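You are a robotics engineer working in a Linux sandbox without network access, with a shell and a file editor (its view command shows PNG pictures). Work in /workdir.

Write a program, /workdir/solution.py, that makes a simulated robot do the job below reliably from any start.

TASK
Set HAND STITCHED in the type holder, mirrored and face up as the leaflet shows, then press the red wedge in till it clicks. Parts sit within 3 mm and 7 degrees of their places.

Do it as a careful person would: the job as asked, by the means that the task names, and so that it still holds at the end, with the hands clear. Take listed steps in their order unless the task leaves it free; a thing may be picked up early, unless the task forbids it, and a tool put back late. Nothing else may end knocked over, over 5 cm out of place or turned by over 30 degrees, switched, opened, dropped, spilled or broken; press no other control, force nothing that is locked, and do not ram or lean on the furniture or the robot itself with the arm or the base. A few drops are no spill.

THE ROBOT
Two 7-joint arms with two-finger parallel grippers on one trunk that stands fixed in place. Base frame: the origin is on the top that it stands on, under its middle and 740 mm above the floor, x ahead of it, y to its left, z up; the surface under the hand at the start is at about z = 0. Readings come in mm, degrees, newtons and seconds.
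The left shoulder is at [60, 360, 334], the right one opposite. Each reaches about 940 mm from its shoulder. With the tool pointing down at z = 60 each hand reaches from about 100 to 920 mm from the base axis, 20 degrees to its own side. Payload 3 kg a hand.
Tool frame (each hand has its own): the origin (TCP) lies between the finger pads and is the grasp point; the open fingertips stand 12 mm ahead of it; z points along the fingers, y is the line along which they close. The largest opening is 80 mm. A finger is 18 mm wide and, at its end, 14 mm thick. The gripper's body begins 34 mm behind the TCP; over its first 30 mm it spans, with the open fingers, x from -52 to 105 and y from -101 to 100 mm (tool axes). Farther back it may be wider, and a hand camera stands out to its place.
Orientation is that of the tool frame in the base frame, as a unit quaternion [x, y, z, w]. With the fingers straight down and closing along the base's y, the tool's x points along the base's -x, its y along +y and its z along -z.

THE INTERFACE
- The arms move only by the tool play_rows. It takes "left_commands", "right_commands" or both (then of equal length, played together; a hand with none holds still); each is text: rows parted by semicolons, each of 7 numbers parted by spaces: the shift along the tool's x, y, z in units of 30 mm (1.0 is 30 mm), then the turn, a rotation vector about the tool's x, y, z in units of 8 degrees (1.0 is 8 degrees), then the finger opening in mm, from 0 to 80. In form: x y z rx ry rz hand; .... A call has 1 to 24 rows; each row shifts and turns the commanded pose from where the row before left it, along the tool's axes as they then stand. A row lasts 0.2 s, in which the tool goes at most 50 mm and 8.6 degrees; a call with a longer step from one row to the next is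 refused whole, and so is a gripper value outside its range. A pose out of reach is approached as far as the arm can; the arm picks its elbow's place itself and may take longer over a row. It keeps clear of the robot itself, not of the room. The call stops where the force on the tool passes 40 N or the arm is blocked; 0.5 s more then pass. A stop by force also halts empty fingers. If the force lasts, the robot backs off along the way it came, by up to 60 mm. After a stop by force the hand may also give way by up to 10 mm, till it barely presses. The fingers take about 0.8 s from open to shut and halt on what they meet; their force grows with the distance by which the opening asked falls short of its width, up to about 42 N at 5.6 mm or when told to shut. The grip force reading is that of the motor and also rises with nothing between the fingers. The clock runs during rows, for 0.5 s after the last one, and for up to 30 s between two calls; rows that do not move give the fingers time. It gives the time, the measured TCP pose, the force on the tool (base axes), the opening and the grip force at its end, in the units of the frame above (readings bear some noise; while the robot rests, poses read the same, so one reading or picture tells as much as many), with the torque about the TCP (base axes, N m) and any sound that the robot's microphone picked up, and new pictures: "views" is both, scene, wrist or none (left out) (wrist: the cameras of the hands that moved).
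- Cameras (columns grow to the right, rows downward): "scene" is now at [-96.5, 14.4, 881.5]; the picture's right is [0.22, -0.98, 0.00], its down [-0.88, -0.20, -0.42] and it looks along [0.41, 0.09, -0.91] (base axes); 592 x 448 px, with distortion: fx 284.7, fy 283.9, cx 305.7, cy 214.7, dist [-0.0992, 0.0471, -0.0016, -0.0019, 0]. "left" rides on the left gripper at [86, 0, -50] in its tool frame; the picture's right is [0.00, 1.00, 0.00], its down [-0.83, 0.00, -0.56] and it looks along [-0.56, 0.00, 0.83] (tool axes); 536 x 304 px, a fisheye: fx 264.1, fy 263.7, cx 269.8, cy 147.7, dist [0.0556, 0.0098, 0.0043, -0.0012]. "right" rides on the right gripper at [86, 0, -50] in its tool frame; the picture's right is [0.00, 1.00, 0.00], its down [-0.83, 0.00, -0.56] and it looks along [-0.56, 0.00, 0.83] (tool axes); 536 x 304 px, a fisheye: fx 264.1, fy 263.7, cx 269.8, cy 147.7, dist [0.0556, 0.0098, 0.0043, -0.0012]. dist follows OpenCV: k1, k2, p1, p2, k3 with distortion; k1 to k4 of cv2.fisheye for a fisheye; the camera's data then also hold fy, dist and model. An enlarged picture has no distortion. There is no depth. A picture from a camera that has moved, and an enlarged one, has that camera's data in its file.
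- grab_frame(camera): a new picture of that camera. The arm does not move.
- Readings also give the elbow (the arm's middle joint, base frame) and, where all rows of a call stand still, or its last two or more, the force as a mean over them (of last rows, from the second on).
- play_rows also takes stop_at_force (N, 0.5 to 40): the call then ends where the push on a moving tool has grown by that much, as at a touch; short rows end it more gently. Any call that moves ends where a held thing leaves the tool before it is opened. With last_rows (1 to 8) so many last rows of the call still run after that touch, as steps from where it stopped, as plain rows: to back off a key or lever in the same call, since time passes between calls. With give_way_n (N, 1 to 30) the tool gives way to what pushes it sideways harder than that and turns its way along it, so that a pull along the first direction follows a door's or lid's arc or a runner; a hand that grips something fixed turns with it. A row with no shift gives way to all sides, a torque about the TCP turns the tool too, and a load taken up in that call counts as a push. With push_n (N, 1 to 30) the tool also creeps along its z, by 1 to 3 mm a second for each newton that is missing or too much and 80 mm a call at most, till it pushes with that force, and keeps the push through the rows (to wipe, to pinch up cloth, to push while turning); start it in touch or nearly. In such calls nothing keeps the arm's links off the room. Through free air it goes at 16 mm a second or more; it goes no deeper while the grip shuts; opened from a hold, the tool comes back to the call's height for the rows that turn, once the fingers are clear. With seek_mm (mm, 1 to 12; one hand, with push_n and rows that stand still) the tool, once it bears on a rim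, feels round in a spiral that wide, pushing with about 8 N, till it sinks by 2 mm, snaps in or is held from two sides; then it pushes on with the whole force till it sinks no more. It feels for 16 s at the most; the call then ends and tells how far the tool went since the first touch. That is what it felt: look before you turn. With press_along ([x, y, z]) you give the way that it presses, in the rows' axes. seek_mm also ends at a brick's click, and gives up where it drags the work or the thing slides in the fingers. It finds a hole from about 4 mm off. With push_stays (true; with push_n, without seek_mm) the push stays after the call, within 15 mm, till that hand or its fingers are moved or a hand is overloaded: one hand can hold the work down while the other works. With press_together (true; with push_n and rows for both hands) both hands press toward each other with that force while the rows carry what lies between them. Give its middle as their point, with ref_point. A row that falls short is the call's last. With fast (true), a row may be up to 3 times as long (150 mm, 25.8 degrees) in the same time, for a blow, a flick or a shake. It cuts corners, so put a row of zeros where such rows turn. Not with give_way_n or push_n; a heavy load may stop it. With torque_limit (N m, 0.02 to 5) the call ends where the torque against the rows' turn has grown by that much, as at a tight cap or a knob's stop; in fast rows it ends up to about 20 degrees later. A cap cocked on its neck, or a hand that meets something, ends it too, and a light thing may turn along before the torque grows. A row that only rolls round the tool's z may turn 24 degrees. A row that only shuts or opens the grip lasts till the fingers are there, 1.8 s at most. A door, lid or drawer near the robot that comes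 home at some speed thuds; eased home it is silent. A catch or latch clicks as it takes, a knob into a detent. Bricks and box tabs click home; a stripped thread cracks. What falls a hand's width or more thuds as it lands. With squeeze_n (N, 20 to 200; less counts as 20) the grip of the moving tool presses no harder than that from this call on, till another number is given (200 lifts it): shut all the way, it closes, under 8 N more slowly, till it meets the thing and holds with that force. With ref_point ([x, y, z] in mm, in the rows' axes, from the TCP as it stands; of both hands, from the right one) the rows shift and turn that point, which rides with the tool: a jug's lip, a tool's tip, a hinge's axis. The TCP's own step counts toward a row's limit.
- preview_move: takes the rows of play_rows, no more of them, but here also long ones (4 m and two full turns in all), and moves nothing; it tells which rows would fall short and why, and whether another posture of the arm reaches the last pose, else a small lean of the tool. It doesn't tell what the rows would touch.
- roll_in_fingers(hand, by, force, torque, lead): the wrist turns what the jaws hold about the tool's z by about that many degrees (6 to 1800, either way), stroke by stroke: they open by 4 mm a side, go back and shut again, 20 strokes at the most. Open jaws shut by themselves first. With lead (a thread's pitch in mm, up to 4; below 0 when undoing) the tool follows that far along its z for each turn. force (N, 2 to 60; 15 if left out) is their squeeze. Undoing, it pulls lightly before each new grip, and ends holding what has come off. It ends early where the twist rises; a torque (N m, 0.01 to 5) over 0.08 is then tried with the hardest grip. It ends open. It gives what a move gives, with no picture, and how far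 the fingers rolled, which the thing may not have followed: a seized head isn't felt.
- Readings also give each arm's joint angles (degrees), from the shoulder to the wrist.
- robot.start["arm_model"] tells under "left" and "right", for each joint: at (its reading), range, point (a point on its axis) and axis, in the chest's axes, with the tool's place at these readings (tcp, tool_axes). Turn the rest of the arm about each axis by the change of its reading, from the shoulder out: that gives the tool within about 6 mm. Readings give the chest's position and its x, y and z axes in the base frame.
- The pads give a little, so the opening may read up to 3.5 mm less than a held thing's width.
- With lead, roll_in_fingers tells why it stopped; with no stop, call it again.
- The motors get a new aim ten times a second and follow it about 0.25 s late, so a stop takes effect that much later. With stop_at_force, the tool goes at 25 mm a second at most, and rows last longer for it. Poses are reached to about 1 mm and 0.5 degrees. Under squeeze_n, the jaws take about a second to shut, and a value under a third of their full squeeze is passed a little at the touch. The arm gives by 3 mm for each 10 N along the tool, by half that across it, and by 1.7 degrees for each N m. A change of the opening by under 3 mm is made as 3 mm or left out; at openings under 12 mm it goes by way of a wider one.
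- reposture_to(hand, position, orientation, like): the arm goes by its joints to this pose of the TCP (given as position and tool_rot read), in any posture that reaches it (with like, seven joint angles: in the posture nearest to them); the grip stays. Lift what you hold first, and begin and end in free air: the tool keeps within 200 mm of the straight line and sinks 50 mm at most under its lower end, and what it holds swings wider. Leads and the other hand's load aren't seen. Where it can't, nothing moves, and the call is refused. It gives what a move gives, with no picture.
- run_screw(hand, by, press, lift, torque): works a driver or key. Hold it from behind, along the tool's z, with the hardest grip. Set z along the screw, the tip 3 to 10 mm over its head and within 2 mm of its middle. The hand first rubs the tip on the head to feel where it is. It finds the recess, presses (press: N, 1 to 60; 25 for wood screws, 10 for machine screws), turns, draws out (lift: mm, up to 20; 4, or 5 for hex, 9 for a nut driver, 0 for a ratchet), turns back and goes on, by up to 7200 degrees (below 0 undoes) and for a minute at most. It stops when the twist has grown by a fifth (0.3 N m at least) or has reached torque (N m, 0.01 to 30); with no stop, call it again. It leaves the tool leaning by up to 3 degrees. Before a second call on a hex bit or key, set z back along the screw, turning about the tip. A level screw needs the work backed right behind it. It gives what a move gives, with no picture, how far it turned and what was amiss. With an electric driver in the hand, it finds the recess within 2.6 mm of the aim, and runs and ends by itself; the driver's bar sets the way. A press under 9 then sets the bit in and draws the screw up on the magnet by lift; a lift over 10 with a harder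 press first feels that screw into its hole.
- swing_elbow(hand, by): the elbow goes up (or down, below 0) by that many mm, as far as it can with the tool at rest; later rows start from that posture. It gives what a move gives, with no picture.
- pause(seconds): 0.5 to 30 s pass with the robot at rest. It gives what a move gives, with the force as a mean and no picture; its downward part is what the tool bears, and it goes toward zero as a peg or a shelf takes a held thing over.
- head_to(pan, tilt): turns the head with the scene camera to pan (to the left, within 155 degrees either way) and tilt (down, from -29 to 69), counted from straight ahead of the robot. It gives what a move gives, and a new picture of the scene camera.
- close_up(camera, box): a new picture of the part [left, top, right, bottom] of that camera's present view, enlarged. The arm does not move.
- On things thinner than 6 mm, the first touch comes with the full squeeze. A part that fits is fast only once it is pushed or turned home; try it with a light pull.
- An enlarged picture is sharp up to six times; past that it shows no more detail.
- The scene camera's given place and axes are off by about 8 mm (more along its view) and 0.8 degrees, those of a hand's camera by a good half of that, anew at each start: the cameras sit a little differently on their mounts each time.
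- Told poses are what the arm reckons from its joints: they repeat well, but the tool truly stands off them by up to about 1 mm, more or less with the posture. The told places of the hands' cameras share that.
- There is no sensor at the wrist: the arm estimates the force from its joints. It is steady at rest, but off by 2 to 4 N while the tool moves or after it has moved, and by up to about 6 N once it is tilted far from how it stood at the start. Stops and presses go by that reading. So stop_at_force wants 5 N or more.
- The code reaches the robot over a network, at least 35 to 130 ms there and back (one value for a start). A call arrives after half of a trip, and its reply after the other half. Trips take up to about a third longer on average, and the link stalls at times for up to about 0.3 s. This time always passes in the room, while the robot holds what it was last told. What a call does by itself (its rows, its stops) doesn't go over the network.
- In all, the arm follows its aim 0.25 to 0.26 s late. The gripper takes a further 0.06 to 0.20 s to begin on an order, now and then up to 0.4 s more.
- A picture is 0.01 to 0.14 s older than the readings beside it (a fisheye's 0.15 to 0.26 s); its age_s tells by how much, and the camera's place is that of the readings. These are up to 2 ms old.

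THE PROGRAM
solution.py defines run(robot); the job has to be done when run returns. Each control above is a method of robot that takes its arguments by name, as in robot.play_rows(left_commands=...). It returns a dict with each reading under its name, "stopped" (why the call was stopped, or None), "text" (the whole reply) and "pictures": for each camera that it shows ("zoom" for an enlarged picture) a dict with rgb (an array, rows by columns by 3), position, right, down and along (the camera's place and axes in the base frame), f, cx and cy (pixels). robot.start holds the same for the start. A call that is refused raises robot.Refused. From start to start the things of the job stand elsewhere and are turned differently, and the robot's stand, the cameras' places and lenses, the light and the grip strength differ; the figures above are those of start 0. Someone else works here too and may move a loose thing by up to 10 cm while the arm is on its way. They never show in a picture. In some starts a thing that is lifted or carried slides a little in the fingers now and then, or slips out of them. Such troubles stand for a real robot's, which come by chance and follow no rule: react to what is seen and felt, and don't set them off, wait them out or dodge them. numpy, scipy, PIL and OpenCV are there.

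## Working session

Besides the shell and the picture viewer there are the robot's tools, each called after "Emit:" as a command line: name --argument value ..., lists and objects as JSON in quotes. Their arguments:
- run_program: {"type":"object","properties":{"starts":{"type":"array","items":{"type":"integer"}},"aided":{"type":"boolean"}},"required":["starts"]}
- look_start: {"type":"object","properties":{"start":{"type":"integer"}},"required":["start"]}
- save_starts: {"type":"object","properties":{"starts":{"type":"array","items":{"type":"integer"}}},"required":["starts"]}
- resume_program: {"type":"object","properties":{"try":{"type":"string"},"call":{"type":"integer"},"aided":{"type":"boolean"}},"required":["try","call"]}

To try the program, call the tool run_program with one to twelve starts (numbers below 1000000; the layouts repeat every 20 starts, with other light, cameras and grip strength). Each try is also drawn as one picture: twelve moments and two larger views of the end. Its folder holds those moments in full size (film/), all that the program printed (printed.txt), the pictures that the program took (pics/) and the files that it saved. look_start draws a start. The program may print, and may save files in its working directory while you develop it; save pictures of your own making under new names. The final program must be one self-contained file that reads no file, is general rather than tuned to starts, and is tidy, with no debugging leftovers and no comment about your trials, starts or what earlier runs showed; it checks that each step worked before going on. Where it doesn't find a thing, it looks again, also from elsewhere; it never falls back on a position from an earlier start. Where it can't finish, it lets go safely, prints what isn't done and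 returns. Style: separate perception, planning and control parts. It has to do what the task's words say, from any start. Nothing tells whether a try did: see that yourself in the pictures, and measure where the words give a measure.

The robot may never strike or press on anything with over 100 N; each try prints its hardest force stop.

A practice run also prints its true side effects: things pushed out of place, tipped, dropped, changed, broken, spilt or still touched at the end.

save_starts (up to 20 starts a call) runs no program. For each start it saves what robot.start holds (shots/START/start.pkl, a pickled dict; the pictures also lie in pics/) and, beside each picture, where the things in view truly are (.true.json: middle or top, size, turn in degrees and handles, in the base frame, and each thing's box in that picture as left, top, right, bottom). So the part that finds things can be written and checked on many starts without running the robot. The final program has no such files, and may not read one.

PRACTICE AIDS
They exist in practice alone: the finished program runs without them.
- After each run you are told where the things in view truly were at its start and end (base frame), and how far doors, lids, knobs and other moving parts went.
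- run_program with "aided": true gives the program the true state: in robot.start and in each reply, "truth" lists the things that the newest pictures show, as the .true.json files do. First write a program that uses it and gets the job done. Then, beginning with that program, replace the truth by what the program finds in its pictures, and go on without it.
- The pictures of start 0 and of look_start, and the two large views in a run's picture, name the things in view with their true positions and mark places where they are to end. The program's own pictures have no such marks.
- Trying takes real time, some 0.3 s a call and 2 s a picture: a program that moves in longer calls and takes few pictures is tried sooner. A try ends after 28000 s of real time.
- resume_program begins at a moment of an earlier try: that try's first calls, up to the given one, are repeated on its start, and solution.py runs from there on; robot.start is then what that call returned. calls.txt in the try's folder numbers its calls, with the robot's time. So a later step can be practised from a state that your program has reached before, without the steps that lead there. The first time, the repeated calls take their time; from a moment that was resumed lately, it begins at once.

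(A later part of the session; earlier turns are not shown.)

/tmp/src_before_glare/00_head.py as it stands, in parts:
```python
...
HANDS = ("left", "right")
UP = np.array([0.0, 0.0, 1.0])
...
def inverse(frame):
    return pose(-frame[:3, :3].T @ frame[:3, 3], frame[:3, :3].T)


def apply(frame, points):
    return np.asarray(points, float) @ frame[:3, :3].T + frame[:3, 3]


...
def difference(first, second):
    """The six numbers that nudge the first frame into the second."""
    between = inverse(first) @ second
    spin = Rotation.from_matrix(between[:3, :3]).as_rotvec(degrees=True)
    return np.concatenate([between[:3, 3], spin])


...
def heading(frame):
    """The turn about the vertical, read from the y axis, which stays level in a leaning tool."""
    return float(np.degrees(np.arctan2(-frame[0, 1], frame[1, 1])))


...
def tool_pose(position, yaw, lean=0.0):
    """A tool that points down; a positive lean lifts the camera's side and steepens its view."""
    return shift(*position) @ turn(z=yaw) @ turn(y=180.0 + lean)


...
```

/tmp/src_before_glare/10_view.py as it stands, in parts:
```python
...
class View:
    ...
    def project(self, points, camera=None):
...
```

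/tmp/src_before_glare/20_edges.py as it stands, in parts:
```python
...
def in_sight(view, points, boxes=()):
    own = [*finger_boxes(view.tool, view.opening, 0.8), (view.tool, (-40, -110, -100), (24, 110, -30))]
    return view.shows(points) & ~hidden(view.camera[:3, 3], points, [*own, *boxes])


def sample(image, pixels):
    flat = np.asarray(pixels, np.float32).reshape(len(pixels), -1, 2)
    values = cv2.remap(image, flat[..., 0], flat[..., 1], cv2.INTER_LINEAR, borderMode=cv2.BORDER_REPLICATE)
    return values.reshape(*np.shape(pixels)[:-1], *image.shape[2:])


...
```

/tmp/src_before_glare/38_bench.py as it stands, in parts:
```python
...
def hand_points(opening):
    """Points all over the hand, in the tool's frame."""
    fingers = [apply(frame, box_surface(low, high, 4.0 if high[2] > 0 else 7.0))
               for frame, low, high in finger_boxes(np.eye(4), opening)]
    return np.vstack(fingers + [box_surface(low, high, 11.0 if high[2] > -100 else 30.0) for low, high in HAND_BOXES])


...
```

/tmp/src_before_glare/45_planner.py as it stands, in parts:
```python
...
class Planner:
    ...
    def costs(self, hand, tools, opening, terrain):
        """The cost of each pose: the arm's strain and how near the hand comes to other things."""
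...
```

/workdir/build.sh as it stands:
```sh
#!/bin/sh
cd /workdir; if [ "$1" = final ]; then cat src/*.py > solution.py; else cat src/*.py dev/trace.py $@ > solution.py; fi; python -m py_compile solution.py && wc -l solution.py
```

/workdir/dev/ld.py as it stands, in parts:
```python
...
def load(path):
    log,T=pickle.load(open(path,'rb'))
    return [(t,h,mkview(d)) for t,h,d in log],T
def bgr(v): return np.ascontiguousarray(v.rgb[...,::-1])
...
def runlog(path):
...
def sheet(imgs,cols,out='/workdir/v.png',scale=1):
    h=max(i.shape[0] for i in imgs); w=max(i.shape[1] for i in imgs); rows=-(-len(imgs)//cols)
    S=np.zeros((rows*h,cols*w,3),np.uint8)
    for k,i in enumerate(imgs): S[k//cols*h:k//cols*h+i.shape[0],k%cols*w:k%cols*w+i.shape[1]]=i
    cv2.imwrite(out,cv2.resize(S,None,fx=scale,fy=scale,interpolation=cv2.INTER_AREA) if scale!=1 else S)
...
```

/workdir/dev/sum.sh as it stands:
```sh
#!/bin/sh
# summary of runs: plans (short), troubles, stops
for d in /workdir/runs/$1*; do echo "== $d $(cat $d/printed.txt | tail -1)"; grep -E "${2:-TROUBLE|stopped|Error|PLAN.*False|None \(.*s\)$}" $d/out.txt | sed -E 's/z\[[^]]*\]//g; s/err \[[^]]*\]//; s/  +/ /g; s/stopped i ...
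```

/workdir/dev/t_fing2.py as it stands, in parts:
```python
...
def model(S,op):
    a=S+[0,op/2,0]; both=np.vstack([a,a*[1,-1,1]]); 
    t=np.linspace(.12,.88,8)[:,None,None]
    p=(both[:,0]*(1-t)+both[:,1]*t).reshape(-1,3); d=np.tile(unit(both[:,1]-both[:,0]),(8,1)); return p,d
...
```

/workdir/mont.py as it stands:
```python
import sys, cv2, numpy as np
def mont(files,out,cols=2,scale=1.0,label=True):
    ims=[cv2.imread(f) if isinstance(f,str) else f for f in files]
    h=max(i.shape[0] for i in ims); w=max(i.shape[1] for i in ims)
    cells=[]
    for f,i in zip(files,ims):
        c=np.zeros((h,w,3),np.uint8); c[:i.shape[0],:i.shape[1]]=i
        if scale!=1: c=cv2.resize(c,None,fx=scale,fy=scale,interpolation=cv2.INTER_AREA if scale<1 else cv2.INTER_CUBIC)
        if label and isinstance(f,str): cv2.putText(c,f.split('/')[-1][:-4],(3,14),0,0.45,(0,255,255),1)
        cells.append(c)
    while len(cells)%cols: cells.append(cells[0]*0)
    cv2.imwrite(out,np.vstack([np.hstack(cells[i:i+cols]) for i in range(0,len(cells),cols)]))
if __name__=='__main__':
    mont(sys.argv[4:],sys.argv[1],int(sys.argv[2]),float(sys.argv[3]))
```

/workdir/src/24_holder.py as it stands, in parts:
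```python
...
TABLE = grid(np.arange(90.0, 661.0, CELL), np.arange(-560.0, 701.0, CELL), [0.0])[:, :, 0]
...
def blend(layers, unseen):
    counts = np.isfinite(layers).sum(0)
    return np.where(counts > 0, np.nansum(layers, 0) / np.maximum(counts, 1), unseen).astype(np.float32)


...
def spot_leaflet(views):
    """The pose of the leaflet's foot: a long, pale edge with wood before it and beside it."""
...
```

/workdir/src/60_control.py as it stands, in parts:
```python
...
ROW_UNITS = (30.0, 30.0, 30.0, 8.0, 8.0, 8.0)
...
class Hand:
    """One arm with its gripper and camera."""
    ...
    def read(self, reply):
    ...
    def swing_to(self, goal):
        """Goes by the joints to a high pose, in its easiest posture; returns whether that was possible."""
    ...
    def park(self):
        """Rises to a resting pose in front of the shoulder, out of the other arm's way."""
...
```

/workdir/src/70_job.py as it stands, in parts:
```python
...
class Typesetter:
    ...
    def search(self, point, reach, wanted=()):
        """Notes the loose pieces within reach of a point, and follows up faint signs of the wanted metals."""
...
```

```bash
cd /workdir && f() { sed -E 's/z\[[^]]*\]//g; s/  +/ /g' | cut -c1-${1:-210}; }; sh dev/sum.sh 024 "TROUBLE|Error|stopped in.*(40|block|passed)" 120; echo; grep -E "PLAN" runs/024_start156/out.txt | f; grep -B9 -m1 "falls short" runs/024_start156/out.txt | f
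```

```text
== /workdir/runs/024_start150 The line is set and the wedge has clicked in.
 232.8 #140 TROUBLE the type T is not where it was
== /workdir/runs/024_start151 The line is set and the wedge has clicked in.
 176.7 #113 TROUBLE a piece slipped out of the fingers
 484.5 #284 TROUBLE a piece slipped out of the fingers
 544.6 #321 TROUBLE the right arm falls short
== /workdir/runs/024_start152 The line is set and the wedge has clicked in.
== /workdir/runs/024_start153 The line is set and the wedge has clicked in.
 270.8 #156 TROUBLE the type T is not where it was
== /workdir/runs/024_start154 The line is set and the wedge has clicked in.
 120.8 #76 TROUBLE a piece slipped out of the fingers
== /workdir/runs/024_start155 The line is set and the wedge has clicked in.
 477.3 #275 TROUBLE a piece slipped out of the fingers
== /workdir/runs/024_start156 Not done: the right arm falls short. 0 of 16 parts were last seen in place; the wedge is not locked.
 113.4 #67 TROUBLE the right arm falls short
 203.6 #118 TROUBLE the right arm falls short
 294.0 #169 TROUBLE the right arm falls short
 383.8 #220 TROUBLE the right arm falls short
 474.8 #272 TROUBLE the right arm falls short
 565.5 #323 TROUBLE the right arm falls short
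 651.4 #374 TROUBLE the right arm falls short
 741.0 #425 TROUBLE the right arm falls short
 829.0 #476 TROUBLE the right arm falls short
== /workdir/runs/024_start157 The line is set and the wedge has clicked in.
 245.5 #145 TROUBLE the type T is not where it was
== /workdir/runs/024_start158 Not done: there is no way to take a spacer. 0 of 16 parts were last seen in place; the wedge is not locked.
 71.9 #47 TROUBLE there is no way to take a spacer
 151.2 #88 TROUBLE there is no way to take a spacer
 232.1 #130 TROUBLE there is no way to take a spacer
 314.6 #172 TROUBLE there is no way to take a spacer
 393.9 #214 TROUBLE the left arm falls short
 453.3 #255 TROUBLE there is no way to take a spacer
 536.6 #295 TROUBLE there is no way to take a spacer
 618.1 #336 TROUBLE there is no way to take a spacer
 693.4 #377 TROUBLE there is no way to take a spacer
== /workdir/runs/024_start159 Not done: 89.0 is not a number from 0 to 80. 12 of 16 parts were last seen in place; the wedge is not locked.
 428.0 #258 TROUBLE the left arm falls short
 439.3 #264 TROUBLE the left arm falls short
 441.6 #267 TROUBLE the left arm falls short
 937.7 #494 TROUBLE there is no way to take the type A
== /workdir/runs/024_start160 The line is set and the wedge has clicked in.
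 400.2 #227 TROUBLE a piece slipped out of the fingers

 60.3 #41 PLAN 0 Carry(2.99 left <_ [353. 408.4 14.9] h171.9 m0.81> [[355.9 408. 24.1] h-8.1 l25.0] -> [[392.9 239.6 19.1] h-8.1 l25.0] False) (2.7s)
 94.7 #57 PLAN 0 Carry(0.31 right <_ [389.9 240.3 9.9] h171.9 m0.78> [[389.9 240.3 23. ] h171.9 l-0.0] -> [[167.9 244.7 39. ] h140.1 l-0.0] True) (0.2s)
 184.9 #108 PLAN 0 Carry(0.31 right <_ [389.8 241.3 9.9] h172.0 m0.96> [[389.8 241.3 23. ] h172.0 l-0.0] -> [[167.9 244.6 39. ] h140.1 l-0.0] True) (0.2s)
 274.4 #159 PLAN 0 Carry(0.86 right <_ [389.4 241.8 9.9] h172.3 m0.86> [[389.4 241.8 23. ] h172.3 l-0.0] -> [[169.1 243.3 39. ] h140.1 l-0.0] True) (0.2s)
 363.1 #210 PLAN 0 Carry(0.81 right <_ [390.3 242. 9.9] h171.5 m0.94> [[390.3 242. 23. ] h-8.5 l-0.0] -> [[167.9 244.6 39. ] h140.1 l-0.0] True) (0.2s)
 455.8 #262 PLAN 0 Carry(1.38 right <_ [390. 243. 9.9] h172.2 m0.83> [[390. 243. 23.] h172.2 l-0.0] -> [[167.8 244.2 39. ] h140.1 l-0.0] True) (0.2s)
 544.2 #313 PLAN 0 Carry(2.23 right <_ [389.6 242.1 9.9] h172.0 m0.96> [[389.6 242.1 23. ] h-8.0 l-0.0] -> [[166.8 245.3 39. ] h140.1 l-0.0] True) (0.2s)
 632.2 #364 PLAN 0 Carry(1.42 right <_ [388.9 243.1 9.9] h172.0 m0.94> [[388.9 243.1 23. ] h172.0 l-0.0] -> [[167.9 244.6 39. ] h140.1 l-0.0] True) (0.2s)
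 721.1 #415 PLAN 0 Carry(2.45 right <_ [389.4 242.7 9.9] h172.6 m0.95> [[389.4 242.7 23. ] h172.6 l-0.0] -> [[168.1 244.6 39. ] h140.1 l-0.0] True) (0.2s)
 810.1 #466 PLAN 0 Carry(1.48 right <_ [389.6 242.3 9.9] h173.0 m0.89> [[389.6 242.3 23. ] h173.0 l-0.0] -> [[167.8 243.8 39. ] h140.1 l-0.0] True) (0.2s)
 102.6 #60 move right [[389.9 240.3 71. ] h171.9 l-0.0] 3 err [ 0.2 0.5 0.5 -0.1 0. -0. ] F [ 1.6 -0.3 1.2] gap 25.2 q [ 59 44 3 94 -3 42 -109] 
 102.6 #61 find_again v15 <_ [389.9 240.3 9.9] h171.9 m0.78> => <_ [390. 240.5 9.9] h171.9 m0.86> (0.0s)
 102.6 #61 find_pieces v15 => (<_ [399. 239.5 9.9] h-0.0 m0.43>) (0.1s)
 106.1 #62 move right [[390. 240.5 23. ] h171.9 l-0.0] 6 9.0 err [ 0.3 0.4 -0.6 -0.1 0. -0.1] F [0.7 0.1 2. ] gap 25.2 q [ 59 49 3 92 -3 39 -109] 
 108.0 #63 move right 0 err [0. 0. 0. 0. 0. 0.] F [0.8 0. 2. ] gap 15.3 q [ 59 49 3 92 -3 39 -109] 
 109.2 #64 move right [[390. 240.5 55. ] h171.9 l-0.0] 1 err [ 0.6 -0. -0.1 -0.1 0. -0.1] F [-0.1 1. 1.6] gap 15.3 q [ 58 46 3 93 -4 41 -109] 
 111.8 #65 move right [[144.7 264. 75.6] h140.1 l-0.0] 3 err [ 34.4 -23. -14.9 0.1 -0.1 -5.2] F [1. 0.1 0.1] gap 15.3 q [ 64 35 15 108 -14 38 -58] 
 112.6 #66 move right [[144.7 264. 75.6] h140.1 l-0.0] 1 err [ 34.4 -23. -15. 0.1 -0.1 -5.2] F [1. 0.1 0.3] gap 15.3 q [ 64 35 15 108 -14 38 -58] 
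 113.4 #67 move right [[144.7 264. 75.6] h140.1 l-0.0] 1 err [ 34.4 -23. -15. 0.1 -0.1 -5.2] F [1. 0.1 0.2] gap 15.3 q [ 64 35 15 108 -14 38 -58] 
 113.4 #67 TROUBLE the right arm falls short
```

```bash
cd /workdir && f() { sed -E 's/z\[[^]]*\]//g; s/  +/ /g' | cut -c1-${1:-210}; }; ls -d runs/*start16 runs/*start36 runs/*start56 runs/*start18 runs/*start118 runs/*start38 2>/dev/null; for d in runs/*start16 runs/*start36; do [ -f $d/out.txt ] && { echo $d; tail -1 $d/printed.txt; grep -A14 -m1 "PLAN 0.*True" $d/out.txt | grep "PLAN\|move" | f; }; done; echo 158; grep -E "PLAN|spot_holder|fit_holder|spot_trays" runs/024_start158/out.txt | head -5| f; grep -B4 -m1 "falls short" runs/024_start158/out.txt | f; grep -m3 "PLAN" runs/019_start118/out.txt | f;  echo 159; grep -B12 -m1 "falls short" runs/024_start159/out.txt | f; echo 151;  grep -B6 -m1 "falls short" runs/024_start151/out.txt | f
```

```text
runs/008_start16
runs/008_start18
runs/012_start36
runs/012_start38
runs/019_start118
runs/012_start36
158
 26.9 #26 spot_holder (v4, v5, v6, v7, v8) => [[345. -77. 0.] h-132.0 l0.0] (0.9s)
 26.9 #26 spot_trays (v4, v5, v6, v7, v8) => ([[288. 181. 0.] h77.5 l0.0], [[ 294. -302. 0.] h-0.0 l0.0]) (1.9s)
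 36.7 #31 fit_holder (v9, v10) [[345. -77. 0.] h-132.0 l0.0] => ([[349. -79.6 0. ] h-132.7 l0.0], 0.75) (0.2s)
 71.9 #47 PLAN 0 None (10.0s)
 106.5 #67 spot_holder (v16, v17, v18, v19, v20) => [[345. -80. 0.] h-132.0 l0.0] (0.7s)
 387.3 #210 move left [[ 257.8 -288.1 113.6] h-60.0 l-0.0] 5 err [ 0.3 -0.2 -0.7 -0. 0. -0.1] F [ 0.8 0.7 -0.6] gap 80.0 q [70 38 3 97 -3 45 15] 
 392.3 #212 move left [[ 255.8 -303.1 113.6] h45.0 l-0.0] 7 err [-8.1 -6.6 0.3 -0. 0.1 -0. ] F [ 0.7 0.3 -0.6] gap 80.0 q [ 71 40 2 92 -1 47 118] 
 393.1 #213 move left [[ 255.8 -303.1 113.6] h45.0 l-0.0] 1 err [-8.3 -6.6 0.4 -0. 0.1 -0. ] F [ 0.6 0.2 -0.7] gap 80.0 q [ 71 40 2 92 -1 47 118] 
 393.9 #214 move left [[ 255.8 -303.1 113.6] h45.0 l-0.0] 1 err [-8.3 -6.6 0.4 -0. 0.1 -0. ] F [ 0.7 0.4 -0.6] gap 80.0 q [ 71 40 2 92 -1 47 118] 
 393.9 #214 TROUBLE the left arm falls short
 54.8 #40 PLAN 0 Carry(0.32 right <_ [298. 229. 15.] h83.4 m0.84> [[298. 229. 28.] h83.4 l-0.0] -> [[417.7 -4.4 39. ] h47.2 l-0.0] True) (0.2s)
 83.0 #56 PLAN 1 Carry(0.33 right <D [325.7 121.4 15.8] h-99.0 m0.91> [[325.3 118.8 28. ] h81.0 l-0.0] -> [[406.5 -16.7 39. ] h47.0 l-0.0] True) (0.1s)
 100.4 #69 PLAN 2 Carry(4.63 left <E [ 248.5 -340.3 15.8] h12.4 m0.87> [[ 250.7 -339.9 26.2] h-77.6 l-0.0] -> [[ 410. -140. 21.5] h-107.6 l-0.0] False) (0.7s)
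159
 407.9 #247 reposture_to None [ 94. -28. -59. 156. -35. 45. -192.]
 409.9 #248 move left [[299.5 159.2 76. ] h103.1 l-0.0] 3 err [-0.2 -0.2 -0.9 -0.2 -0. -0.1] F [-0.2 1.2 0.1] gap 24.2 q [ 131 -4 -98 170 -25 10 -200] 
 409.9 #249 find_again v66 <A [298.9 161.8 15.8] h-76.9 m0.88> => <A [298.2 163. 15.8] h-76.8 m0.86> (0.0s)
 409.9 #249 find_pieces v66 => () (0.0s)
 413.3 #250 move left [[298.9 160.3 28. ] h103.2 l-0.0] 6 9.0 err [-0.1 -0.6 -0. -0.2 -0. -0. ] F [ 0.1 0.1 -1.1] gap 24.2 q [ 157 -23 -137 160 -80 16 -159] 
 415.0 #251 move left 0 err [0. 0. 0. 0. 0. 0.] F [ 0.1 0.2 -1. ] gap 15.2 q [ 157 -23 -137 160 -80 16 -159] 
 416.0 #252 move left [[298.9 160.3 60. ] h103.2 l-0.0] 1 err [-0.3 -0.4 5.8 -0.2 -0.1 -0. ] F [-0.2 0.7 -0.2] gap 15.2 q [ 144 -18 -122 164 -68 17 -169] 
 417.6 #253 move left [[298.9 160.3 60. ] h103.2 l-0.0] 1 err [ 0.6 0.5 -0.6 0.2 0. -0. ] F [ 0.6 0. -0.8] gap 15.2 q [ 157 -10 -131 167 -49 10 -182] 
 418.4 #254 swing_elbow None [ 157. -10. -131. 167. -49. 10. -182.]
 426.4 #256 move left [[235.1 -70.6 74.8] h13.6 l-0.0] 5 err [-6.1 9.4 1.1 -0.1 0.1 12.5] F [ 0.5 0.3 -1.3] gap 15.2 q [ 164 -67 -104 138 -84 64 119] 
 427.2 #257 move left [[235.1 -70.6 74.8] h13.6 l-0.0] 1 err [-7.6 9.3 0.2 -0.1 0.1 12.1] F [ 0.5 0.5 -1.9] gap 15.2 q [ 164 -67 -104 138 -83 64 119] 
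 428.0 #258 move left [[235.1 -70.6 74.8] h13.6 l-0.0] 1 err [-7.4 9.3 0.3 -0.1 0.1 12.1] F [ 0.4 0.6 -1.8] gap 15.2 q [ 164 -67 -104 138 -83 64 119] 
 428.0 #258 TROUBLE the left arm falls short
151
 524.8 #313 find_pieces v80 => (<? [249.1 350.4 12. ] h95.0 m0.79>, <A [296.1 265.8 15.8] h-88.8 m0.90>, <N [246.4 269.7 15.7] h88.5 m0.77>, <P [299.8 315.6 15.7] h-99.0 m0.86>, <_ [265.5 440.6 5.5] h167.8 m0.2
 530.6 #314 move right [[255.8 343.7 113.6] h135.0 l-0.0] 5 err [-0.2 -0.2 0.3 0. 0.1 0.2] F [-0.5 0.6 -1.5] gap 80.0 q [ 56 50 24 80 -23 55 -49] 
 534.0 #316 move right [[255.8 357.2 113.6] h-135.0 l-0.0] 5 err [ 0.3 0.1 0.3 -0.2 0.2 -0. ] F [ 3.1 -0.4 -1.3] gap 80.0 q [ 49 57 38 74 -37 61 -133] 
 543.1 #319 move right [[242.3 357.2 113.6] h-45.0 l-0.0] 7 err [-26.1 26.7 -0.2 -0.2 0.2 0. ] F [-0.5 0.2 -1.3] gap 80.0 q [ 77 51 -6 73 6 56 115] 
 543.8 #320 move right [[242.3 357.2 113.6] h-45.0 l-0.0] 1 err [-26.4 26.7 0. -0.1 0.3 -0.1] F [-0.5 0.1 -1.3] gap 80.0 q [ 77 51 -6 73 6 56 115] 
 544.6 #321 move right [[242.3 357.2 113.6] h-45.0 l-0.0] 1 err [-26.4 26.8 -0.1 -0.1 0.3 -0.1] F [-0.6 0. -1.3] gap 80.0 q [ 77 51 -6 73 6 56 115] 
 544.6 #321 TROUBLE the right arm falls short
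```

```bash
cd /workdir && f() { sed -E 's/z\[[^]]*\]//g; s/  +/ /g' | cut -c1-${1:-210}; }; grep -E "PLAN 1[12]" runs/024_start159/out.txt | f | head -4; grep -A22 -m1 "falls short" runs/024_start159/out.txt | f 190; tail -8 runs/024_start159/out.txt | f 150; cat > /tmp/t.py <<'EOF'
exec(open('/workdir/dev/ld.py').read())
ims=[]
for r in ('024_start158','024_start159'):
    L,V=runlog(r)
    views=[a[0] for n,a,res in L if n=='spot_trays'][0]
    B=[a[3] for n,a,res in L if n=='find_pieces'][0]
    def show(a): return cv2.resize(np.ascontiguousarray(a[::-1,::-1]),None,fx=1.7,fy=1.7)
    o=blend(np.array([np.where(in_sight(v,TABLE)[...,None],sample(bgr(v),v.project(TABLE)),np.nan) for v in views]),0)
    ims+=[show(np.uint8(o)),show(cv2.cvtColor(np.uint8(np.clip(B.clutter*2,0,255)),cv2.COLOR_GRAY2BGR))]
    print(spot_leaflet(views)[:3,3],heading(spot_leaflet(views)))
sheet(ims,2)
EOF
python /tmp/t.py
```

```text
 376.5 #231 PLAN 11 Carry(2.36 right <N [249.3 155.4 15.8] h100.2 m0.87> [[248.9 158.1 28. ] h100.2 l-0.0] -> [[217.4 -74.5 39. ] h-166.3 l-0.0] True) (0.1s)
 396.9 #244 PLAN 12 Carry(2.55 left <A [298.9 161.8 15.8] h-76.9 m0.88> [[299.5 159.2 28. ] h103.1 l-0.0] -> [[203.9 -78.2 39. ] h13.6 l-0.0] True) (0.1s)
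 937.7 #494 PLAN 12 None (0.0s)
 428.0 #258 TROUBLE the left arm falls short
 429.0 #259 move left [[240.1 -59.8 75. ] h1.5 l0.1] 1 err [ 0.1 -0.2 -0.1 0. 0. 0. ] F [ 0.4 0.5 -1.5] gap 15.2 q [ 164 -67 -103 138 -83 64 119] 
 429.9 #260 swing_elbow None [ 164. -67. -103. 138. -83. 64. 119.]
 437.7 #262 move left [[298.8 160.5 59.8] h103.2 l-0.0] 5 err [ 8.3 4.8 1.7 -0.4 0.1 -11.4] F [ 0.2 1.4 -0.9] gap 15.2 q [ 119 -61 -104 161 -92 58 -148] 
 438.5 #263 move left [[298.8 160.5 59.8] h103.2 l-0.0] 1 err [ 8.5 4.7 1.6 -0.4 0.2 -11.5] F [ 0.4 1.3 -0.9] gap 15.2 q [ 119 -61 -104 161 -92 58 -148] 
 439.3 #264 move left [[298.8 160.5 59.8] h103.2 l-0.0] 1 err [ 8.5 4.7 1.6 -0.4 0.2 -11.5] F [ 0.3 1.3 -0.9] gap 15.2 q [ 119 -61 -104 161 -92 58 -148] 
 439.3 #264 TROUBLE the left arm falls short
 440.1 #265 move left [[296.2 151.1 75. ] h114.7 l0.2] 1 err [-0. -0.1 16.8 0. 0. 0. ] F [ 0.3 1.4 -0.9] gap 15.2 q [ 119 -61 -104 161 -92 58 -148] 
 440.8 #266 move left [[296.2 151.1 75. ] h114.7 l0.2] 1 err [-0. -0.1 16.8 0. 0. 0. ] F [ 0.3 1.4 -0.8] gap 15.2 q [ 119 -61 -104 161 -92 58 -148] 
 441.6 #267 move left [[296.2 151.1 75. ] h114.7 l0.2] 1 err [-0. -0.1 16.8 0. 0. 0. ] F [ 0.3 1.4 -0.9] gap 15.2 q [ 119 -61 -104 161 -92 58 -148] 
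 441.6 #267 TROUBLE the left arm falls short
 442.4 #268 move left [[344.7 108.2 200. ] h114.7 l0.2] 2 err [-59.7 24.9 141.8 0. 0. 0. ] F [ 0.4 1.4 -0.9] gap 15.2 q [ 119 -61 -104 161 -92 58 -148] 
 446.8 #269 reposture_to None [ -1. -38. 1. 120. 0. 98. -0.]
 448.2 #270 reposture_to None [-20. -26. -1. 145. -10. 86. -18.]
 449.8 #271 move left [[329.3 500. 313.1] h-0.0 l28.0] 1 err [-0.2 0.5 0.1 0.1 -0.2 -0.1] F [-2.1 1.4 -1.9] gap 80.0 q [-20 -25 -1 145 -10 86 -18] thud
 451.6 #273 reposture_to None [ 10. -33. 1. 151. 5. 90. 9.]
 452.3 #274 move left [[309.3 295. 313.1] h-0.0 l28.0] 1 err [ 0. -0.2 -0.2 -0.1 0. -0. ] F [-0.1 1.9 -1.5] gap 80.0 q [ 10 -33 1 151 5 90 9] thud
 454.1 #276 reposture_to None [ 42. -19. 4. 140. 3. 80. 4.]
 454.9 #277 move left [[303.6 97.1 311.4] h-40.0 l20.0] 1 err [-0. -0. 0.6 0.2 0. 0.1] F [-0.4 2.2 -0.4] gap 80.0 q [ 42 -19 4 140 3 79 4] thud
 457.2 #279 reposture_to None [ -1. -38. 0. 120. 0. 98. -0.]
 458.7 #280 reposture_to None [ 9. -27. 17. 146. 18. 87. 17.]
 460.2 #281 move right [[ 309.3 -185. 313.1] h-0.0 l28.0] 1 err [ 0.4 -0.2 0. -0.1 -0.2 0.2] F [-0.2 1.2 0.6] gap 80.0 q [ 9 -28 17 146 18 87 17] 
 462.2 #283 reposture_to None [ 52. -4. 2. 124. 5. 80. 13.]
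 956.6 #499 move left [[351.7 116.3 200. ] h103.2 l-0.0] 2 err [-55.9 41.7 172.7 0.1 0.1 -0.1] F [0. 2.3 0.4] gap 80.0 q [-54 -41 118 159 92 35 82] ex
 956.6 #499 move left [[298.8 160.5 75. ] h103.2 l-0.0] 1 err [-0.8 0.4 47.7 0.1 0.1 -0.1] F [0. 2.3 0.4] gap 80.0 q [-54 -41 118 159 92 35 82] exc th
 956.6 #499 move left [[298.8 160.5 75. ] h103.2 l-0.0] 1 err [-0.8 0.4 47.7 0.1 0.1 -0.1] F [0. 2.3 0.4] gap 80.0 q [-54 -41 118 159 92 35 82] exc th
 956.6 #499 move left [[351.7 116.3 200. ] h103.2 l-0.0] 2 err [-55.9 41.7 172.7 0.1 0.1 -0.1] F [0. 2.3 0.4] gap 80.0 q [-54 -41 118 159 92 35 82] ex
 956.6 #499 move left [[298.8 160.5 75. ] h103.2 l-0.0] 1 err [-0.8 0.4 47.7 0.1 0.1 -0.1] F [0. 2.3 0.4] gap 80.0 q [-54 -41 118 159 92 35 82] exc th
 956.6 #499 move left [[298.8 160.5 75. ] h103.2 l-0.0] 1 err [-0.8 0.4 47.7 0.1 0.1 -0.1] F [0. 2.3 0.4] gap 80.0 q [-54 -41 118 159 92 35 82] exc th
 956.6 #499 move left [[351.7 116.3 200. ] h103.2 l-0.0] 2 err [-55.9 41.7 172.7 0.1 0.1 -0.1] F [0. 2.3 0.4] gap 80.0 q [-54 -41 118 159 92 35 82] ex
 956.6 #499 END
[486.  91.   0.] -4.0
[507.  31.   0.] -2.0
```

View /workdir/v.png

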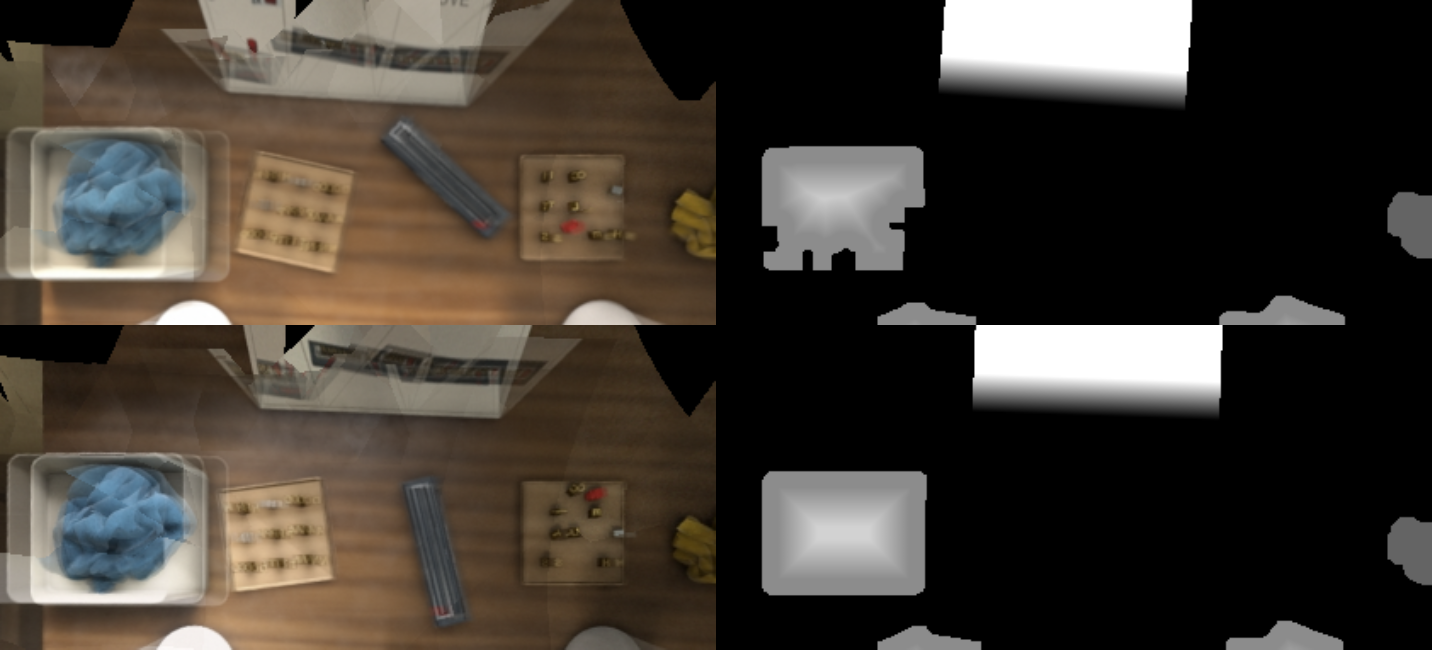

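```bash
cd /workdir && cat > dev/probe.py <<'EOF'

def run(robot):
    hands = {n: Hand(robot, n) for n in HANDS}
    for h in hands.values(): h.park()
    out = []
    for name, base, sgn in (("right", hands["left"].model.shoulder, 1), ("left", hands["right"].model.shoulder, -1)):
        h = hands[name]
        first = True
        for yaw in range(-180, 180, 30):
            start = tool_pose((330.0, sgn * 180.0, 200.0), yaw)
            if not h.swing_to(start): print(name, yaw, 'no swing'); continue
            for bearing, z in ((-50, 40), (-50, 76), (-20, 40), (-20, 114)):
                d = np.array([np.cos(np.radians(bearing)), sgn * np.sin(np.radians(bearing)), 0])
                path = [tool_pose(base * [1, 1, 0] + d * r + UP * z, yaw) for r in np.linspace(280, 104, 23)]
                part = [h.aim] + path
                rows = [(*difference(a, b) / ROW_UNITS, 24) for a, b in zip(part, part[1:])]
                text = ";".join(" ".join(f"{x:.5f}" for x in row) for row in rows)
                r = robot.preview_move(**{f"{name}_commands": text})
                out.append((name, yaw, bearing, z, r['text']))
                if first: print(list(r.keys())); print(r['text']); first = False
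        h.park()
    pickle.dump(out, open('probe.pkl', 'wb'))
EOF
./build.sh dev/probe.py; python - <<'EOF'
import json,glob
for s in (18,):
    for f in glob.glob(f'/workdir/shots/{s}/**/*.true.json',recursive=True):
        d=json.load(open(f)); d=d if isinstance(d,list) else d.get('things',d)
        for t in d:
            if 'leaflet' in str(t) or 'holder' in str(t)[:40]: print(f[-30:],t)
EOF
cat dev/t_leaf.py | head -30
```

```text
2147 solution.py
ts/18/pics/000_scene.true.json {'name': 'type holder', 'centre': [348.0, -80.0, 13.0], 'size': [255.0, 56.0, 25.0], 'yaw': -133.0, 'tilt': 0, 'foot_top_z': [0.0, 25.0], 'box': [276, 189, 343, 239]}
ts/18/pics/000_right.true.json {'name': 'type holder', 'centre': [348.0, -80.0, 13.0], 'size': [255.0, 56.0, 25.0], 'yaw': -133.0, 'tilt': 0, 'foot_top_z': [0.0, 25.0], 'box': [461, -146, 577, 54]}
ots/18/pics/000_left.true.json {'name': 'type holder', 'centre': [348.0, -80.0, 13.0], 'size': [255.0, 56.0, 25.0], 'yaw': -133.0, 'tilt': 0, 'foot_top_z': [0.0, 25.0], 'box': [-1, -179, 245, 12]}
exec(open('/workdir/dev/ld.py').read())
DEBUG=True
ims=[]
def one(name,ov):
    f=spot_leaflet(ov); print(name,None if f is None else (apply(f,[96.5,0,0])[:2].round(),round(heading(f)-90)))
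    if f is None: return
    pts,_=along_segments(loop(np.array([[0,-210,0],[0,210,0],[140,210,265],[140,-210,265]])),12)
    v=max(ov,key=lambda v:in_sight(v,apply(f,pts)).sum()); im=bgr(v).copy()
    for x,y in v.project(apply(f,pts)): cv2.circle(im,(int(x),int(y)),2,(0,255,0),-1)
    return label(im,name)
for s in range(20,40):
    L,T=calibrated(s); tags=sorted({t for t,h,v in L}); 
    if s==20: print(tags)
    ov=[v for t,h,v in L if t.startswith('ov') or t.startswith('wide')]
    if ov: ims.append(one(s,ov))
for r in sorted(glob.glob('/workdir/runs/019*')+glob.glob('/workdir/runs/02*')):
    r=r.split('/')[-1]; L,V=runlog(r)
    for k,e in enumerate([x for x in L if x[0]=='spot_holder'][:4]):
        im=one(r,e[1][0])
sheet([i for i in ims if i is not None],5,scale=.5)
```

Emit:
run_program --starts '[16]' --aided true

```text
start 16: the program ran to its end; ended at 77 s after 124 calls; force stops 0; side effects: none; picture: runs/025_start16/film.png
truly, at the start (base frame, mm): type holder middle [247.0, 179.0, 13.0], turned -40.0 degrees; spacer block middle [287.0, -168.0, 15.0], turned -93.0 degrees; letter d type middle [261.0, 470.0, 17.0], turned -95.0 degrees; letter e type middle [350.0, -170.0, 17.0], turned 42.0 degrees; letter h type middle [253.0, -164.0, 17.0], turned -57.0 degrees; letter c type middle [342.0, -123.0, 17.0], turned -91.0 degrees; letter t type middle [284.0, -70.0, 17.0], turned -115.0 degrees; letter i type middle [338.0, -82.0, 17.0], turned 146.0 degrees; letter t type middle [255.0, 420.0, 17.0], turned -97.0 degrees; spacer block middle [310.0, 464.0, 15.0], turned -91.0 degrees; letter d type middle [348.0, 359.0, 17.0], turned -93.0 degrees; letter n type middle [249.0, 371.0, 17.0], turned 86.0 degrees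; letter a type middle [298.0, 365.0, 17.0], turned -91.0 degrees; letter h type middle [360.0, 458.0, 17.0], turned -91.0 degrees; spacer block middle [354.0, 408.0, 15.0], turned -8.0 degrees; type leaflet middle [606.0, 180.0, 133.0], turned -89.0 degrees
truly, at the end (base frame, mm): type holder middle [247.0, 179.0, 13.0], turned -40.0 degrees; spacer block middle [287.0, -168.0, 15.0], turned -93.0 degrees; letter d type middle [261.0, 470.0, 17.0], turned -95.0 degrees; letter e type middle [350.0, -170.0, 17.0], turned 42.0 degrees; letter h type middle [253.0, -164.0, 17.0], turned -57.0 degrees; letter c type middle [342.0, -123.0, 17.0], turned -91.0 degrees; letter t type middle [284.0, -70.0, 17.0], turned -115.0 degrees; letter i type middle [338.0, -82.0, 17.0], turned 146.0 degrees; letter t type middle [255.0, 420.0, 17.0], turned -97.0 degrees; letter s type middle [248.0, -63.0, 17.0], turned -94.0 degrees; spacer block middle [310.0, 464.0, 15.0], turned -91.0 degrees; letter d type middle [348.0, 359.0, 17.0], turned -93.0 degrees; letter n type middle [249.0, 371.0, 17.0], turned 86.0 degrees; letter a type middle [298.0, 365.0, 17.0], turned -91.0 degrees; letter h type middle [360.0, 458.0, 17.0], turned -91.0 degrees; spacer block middle [354.0, 408.0, 15.0], turned -8.0 degrees
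['stopped', 'text', 'right hand would fall short', 'truth', 'pictures']
right hand would fall short: row 14, 15, 16, 17, 18, 19, 20, 21, 22, 23 (row 14: the arm would meet the robot's body; short by 7.0 mm and 0.0 degrees; no clear posture reaches the last pose from here)
['stopped', 'text', 'left hand would fall short', 'truth', 'pictures']
left hand would fall short: row 14, 15, 16, 17, 18, 19, 20, 21, 22, 23 (row 14: the arm would meet the robot's body; short by 7.0 mm and 0.0 degrees; no clear posture reaches the last pose from here)
```

```bash
cd /workdir && cat > dev/t_keep.py <<'EOF'
exec(open('/workdir/dev/ld.py').read())
import re
D=pickle.load(open('/workdir/runs/025_start16/probe.pkl','rb')); R=np.linspace(280,104,23); rows=[]
for name,yaw,bearing,z,text in D:
    m=re.search(r'\(row (\d+): ([^;]*); short by ([\d.]+) mm and ([\d.]+)',text)
    if not m: print(name,yaw,bearing,z,text[:150]); continue
    k=int(m[1]); sgn=1 if name=='right' else -1
    r=R[k-1]+float(m[3]); d=np.array([np.cos(np.radians(bearing)),sgn*np.sin(np.radians(bearing)),0])
    tool=tool_pose(d*r+UP*z,yaw); b=apply(inverse(tool),[0,0,z])
    pts=apply(tool,hand_points(24)); dist=np.linalg.norm(pts[:,:2],axis=1)
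    rows.append((name,yaw,bearing,z,k,m[2],r,b,dist.min(),hand_points(24)[dist.argmin()]))
if __name__=='__main__':
  for r in sorted(rows,key=lambda r:(r[3],np.arctan2(r[7][1],r[7][0]))):
    if r[0]=='right': print(r[1:5],r[5][-12:],f'r {r[6]:.0f} dir {np.degrees(np.arctan2(r[7][1],r[7][0])):.0f} mine {r[8]:.0f}',r[9])
  print(np.percentile([r[8] for r in rows if r[0]=='left'],[0,10,50,90,100]))
EOF
python dev/t_keep.py; grep -h -o "type leaflet[^;]*;" -r runs/*/printed.txt | head -1; python - <<'EOF'
import pickle,glob
L,V=pickle.load(open('/workdir/runs/019_start118/log.pkl','rb'))
for v in V:
    t=[x for x in (v.get('truth') or []) if 'leaflet' in x['name']]
    if t: print(t); break
EOF
```

```text
(-180, -20, 40, 17) he other arm r 158 dir -160 mine 92 [-56. -55. -88.]
(150, -50, 40, 17) robot's body r 160 dir -160 mine 94 [-56. -55. -88.]
(-180, -50, 40, 14) robot's body r 183 dir -130 mine 91 [ -34.  -104.   -85.4]
(-150, -20, 40, 14) robot's body r 180 dir -130 mine 88 [ -34.  -104.   -65.8]
(-150, -50, 40, 11) robot's body r 207 dir -100 mine 100 [ -34. -104. -105.]
(-120, -20, 40, 11) robot's body r 206 dir -100 mine 99 [ -34. -104. -105.]
(-90, -20, 40, 12) robot's body r 203 dir -70 mine 94 [  34. -104. -105.]
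(-120, -50, 40, 12) robot's body r 203 dir -70 mine 94 [  34. -104. -105.]
(-60, -20, 40, 10) he other arm r 216 dir -40 mine 127 [ 112.  -24. -105.]
(-90, -50, 40, 15) robot's body r 174 dir -40 mine 90 [ 112.  -24. -105.]
(-30, -20, 40, 10) robot's body r 213 dir -10 mine 99 [ 112.  -24. -105.]
(-60, -50, 40, 10) robot's body r 215 dir -10 mine 101 [ 112.  -24. -105.]
(0, -20, 40, 11) robot's body r 208 dir 20 mine 96 [ 112.   24. -105.]
(-30, -50, 40, 11) robot's body r 208 dir 20 mine 96 [ 112.   24. -105.]
(0, -50, 40, 15) robot's body r 177 dir 50 mine 86 [  34.  104. -105.]
(30, -20, 40, 15) robot's body r 173 dir 50 mine 82 [  34.  104. -105.]
(60, -20, 40, 11) robot's body r 205 dir 80 mine 98 [  34.  104. -105.]
(30, -50, 40, 11) robot's body r 207 dir 80 mine 100 [  34.  104. -105.]
(60, -50, 40, 12) robot's body r 202 dir 110 mine 93 [-34.  104.  -65.8]
(90, -20, 40, 12) robot's body r 201 dir 110 mine 92 [ -34.  104. -105.]
(90, -50, 40, 17) robot's body r 158 dir 140 mine 80 [-56.  55. -88.]
(120, -20, 40, 17) he other arm r 160 dir 140 mine 82 [-56.  55. -88.]
(120, -50, 40, 17) robot's body r 160 dir 170 mine 102 [-56.   33.  -56.5]
(150, -20, 40, 17) he other arm r 159 dir 170 mine 101 [-56.   33.  -56.5]
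(150, -50, 76, 17) robot's body r 160 dir -160 mine 94 [-56. -55. -88.]
(-180, -50, 76, 14) robot's body r 180 dir -130 mine 88 [ -34.  -104.   -85.4]
(-150, -50, 76, 11) robot's body r 207 dir -100 mine 100 [ -34. -104. -105.]
(-120, -50, 76, 12) robot's body r 203 dir -70 mine 94 [  34. -104. -105.]
(-90, -50, 76, 15) robot's body r 174 dir -40 mine 90 [ 112.  -24. -105.]
(-60, -50, 76, 10) he other arm r 216 dir -10 mine 102 [ 112.  -24. -105.]
(-30, -50, 76, 11) robot's body r 208 dir 20 mine 96 [ 112.   24. -105.]
(0, -50, 76, 15) robot's body r 177 dir 50 mine 86 [  34.  104. -105.]
(30, -50, 76, 11) robot's body r 207 dir 80 mine 100 [  34.  104. -105.]
(60, -50, 76, 12) robot's body r 202 dir 110 mine 93 [-34.  104.  -65.8]
(90, -50, 76, 17) robot's body r 158 dir 140 mine 80 [-56.  55. -88.]
(120, -50, 76, 17) robot's body r 160 dir 170 mine 102 [-56.   33.  -56.5]
(-180, -20, 114, 20) he other arm r 135 dir -160 mine 71 [-56. -44. -88.]
(-150, -20, 114, 16) robot's body r 168 dir -130 mine 78 [ -34.  -104.   -65.8]
(-120, -20, 114, 11) he other arm r 205 dir -100 mine 98 [ -34. -104. -105.]
(-90, -20, 114, 13) robot's body r 195 dir -70 mine 86 [  34. -104. -105.]
(-60, -20, 114, 7) he other arm r 240 dir -40 mine 149 [ 112.  -24. -105.]
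(-30, -20, 114, 13) he other arm r 192 dir -10 mine 78 [ 112.  -24. -105.]
(0, -20, 114, 15) he other arm r 173 dir 20 mine 62 [ 112.   24. -105.]
(30, -20, 114, 16) robot's body r 167 dir 50 mine 77 [  34.  104. -105.]
(60, -20, 114, 11) he other arm r 208 dir 80 mine 101 [  34.  104. -105.]
(90, -20, 114, 11) he other arm r 207 dir 110 mine 98 [ -34.  104. -105.]
(120, -20, 114, 17) robot's body r 160 dir 140 mine 82 [-56.  55. -88.]
(150, -20, 114, 20) he other arm r 135 dir 170 mine 77 [-56.  22. -88.]
[ 61.59  78.69  92.84 100.65 148.77]
```

```bash
cd /workdir && python - <<'EOF'
import re,glob,numpy as np
for d in sorted(glob.glob('runs/02[34]*')):
    q3=[];costs=[];second=0;prev='';retry=0;tr=0
    for l in open(d+'/out.txt'):
        m=re.search(r'move (\w+) .* q \[([^\]]*)\]',l)
        if m:
            q=np.array(m[2].split(),float); q3.append((abs(q[2]),m[1],q))
        m=re.search(r'PLAN (\d+) Carry\(([\d.]+) .*(True|False)\)',l)
        if m: costs.append(float(m[2])); tr+=m[3]=='False'
        if re.search(r'move .* l(19|20)\.\d\] 1 ',l) and 'find_set' in prev: second+=1
        if ' 6 12.0 ' in l and 'stopped' in l: retry+=1
        prev=l
    a=max(q3,key=lambda t:t[0]); print(d[9:],'q3max',a[1],a[2].astype(int),'n>60:',sum(t[0]>60 for t in q3),'costs',np.sort(costs)[-4:],'transfers',tr,'second',second,'stops',retry)
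import pickle
st=pickle.load(open(sorted(glob.glob('/workdir/shots/*/start.pkl'))[0],'rb')); print(st['arm_model']['left']['range'])
EOF
```

```text
start140 q3max right [ 92   3 -47 138   4  40  43] n>60: 0 costs [1.81 2.02 2.22 3.85] transfers 3 second 0 stops 0
start141 q3max right [ 51  71  46  62 -48  64 -84] n>60: 0 costs [2.28 3.55 4.11 4.57] transfers 6 second 0 stops 0
start142 q3max left [  21   -5   53  171   19   13 -118] n>60: 0 costs [2.62 2.72 2.9  3.36] transfers 3 second 0 stops 0
start143 q3max right [ -19    6   58  135   18   70 -149] n>60: 0 costs [2.34 2.44 2.79 4.68] transfers 8 second 0 stops 0
start144 q3max right [ -34    6   78  170  -35   11 -192] n>60: 1 costs [2.88 3.19 3.46 3.89] transfers 5 second 0 stops 0
start145 q3max right [ -60    2   61  137   15   73 -159] n>60: 1 costs [2.77 3.41 3.94 3.98] transfers 7 second 0 stops 0
start146 q3max left [109  38 -49 139 -10  13  98] n>60: 0 costs [3.2  3.83 4.19 4.23] transfers 8 second 0 stops 0
start147 q3max left [ 90  10 -47 156  24  19   7] n>60: 0 costs [2.06 2.06 2.16 2.97] transfers 4 second 0 stops 0
start148 q3max right [  19  -15   39  154   15   39 -150] n>60: 0 costs [2.4  2.88 3.38 4.49] transfers 6 second 0 stops 0
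start149 q3max left [  23   40   34  113   12   41 -116] n>60: 0 costs [2.12 2.24 2.6  3.25] transfers 5 second 0 stops 0
start150 q3max right [ 93  10 -43 131   9  42  40] n>60: 0 costs [2.17 2.28 3.58 3.63] transfers 3 second 0 stops 0
start151 q3max right [ -29  -11   73  143   39   70 -152] n>60: 1 costs [2.32 2.4  3.79 7.92] transfers 8 second 0 stops 0
start152 q3max left [ 45  48  44  80 -54  89 -38] n>60: 0 costs [0.8  2.2  2.36 3.3 ] transfers 3 second 0 stops 0
start153 q3max right [  -1   39   58  129  -54   41 -137] n>60: 0 costs [2.11 2.16 2.18 3.55] transfers 2 second 0 stops 0
start154 q3max right [ 26   0  37 141   0  40 -73] n>60: 0 costs [1.25 1.34 2.06 2.11] transfers 0 second 0 stops 0
start155 q3max left [107  29 -56 118  -5  86 -37] n>60: 0 costs [2.61 3.5  4.08 4.1 ] transfers 8 second 0 stops 0
start156 q3max right [  38   48   40   91  -35   24 -182] n>60: 0 costs [1.48 2.23 2.45 2.99] transfers 1 second 0 stops 0
start157 q3max right [  -3    1   38  170   -5    9 -209] n>60: 0 costs [2.02 2.1  2.22 3.34] transfers 4 second 0 stops 0
start158 q3max left [  34   46   51   89  -38   64 -147] n>60: 0 costs [] transfers 0 second 0 stops 0
start159 q3max left [ -64  -11  144  143   14   28 -172] n>60: 80 costs [1.95 2.11 2.36 2.55] transfers 1 second 0 stops 0
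start160 q3max right [ -8  23  54 144 -42  28 -97] n>60: 0 costs [1.43 2.01 2.22 3.85] transfers 3 second 0 stops 0
[[-164.0, 164.0], [-99.0, 99.0], [-164.0, 164.0], [6.0, 174.0], [-164.0, 164.0], [-33.0, 179.0], [-209.0, 119.0]]
```

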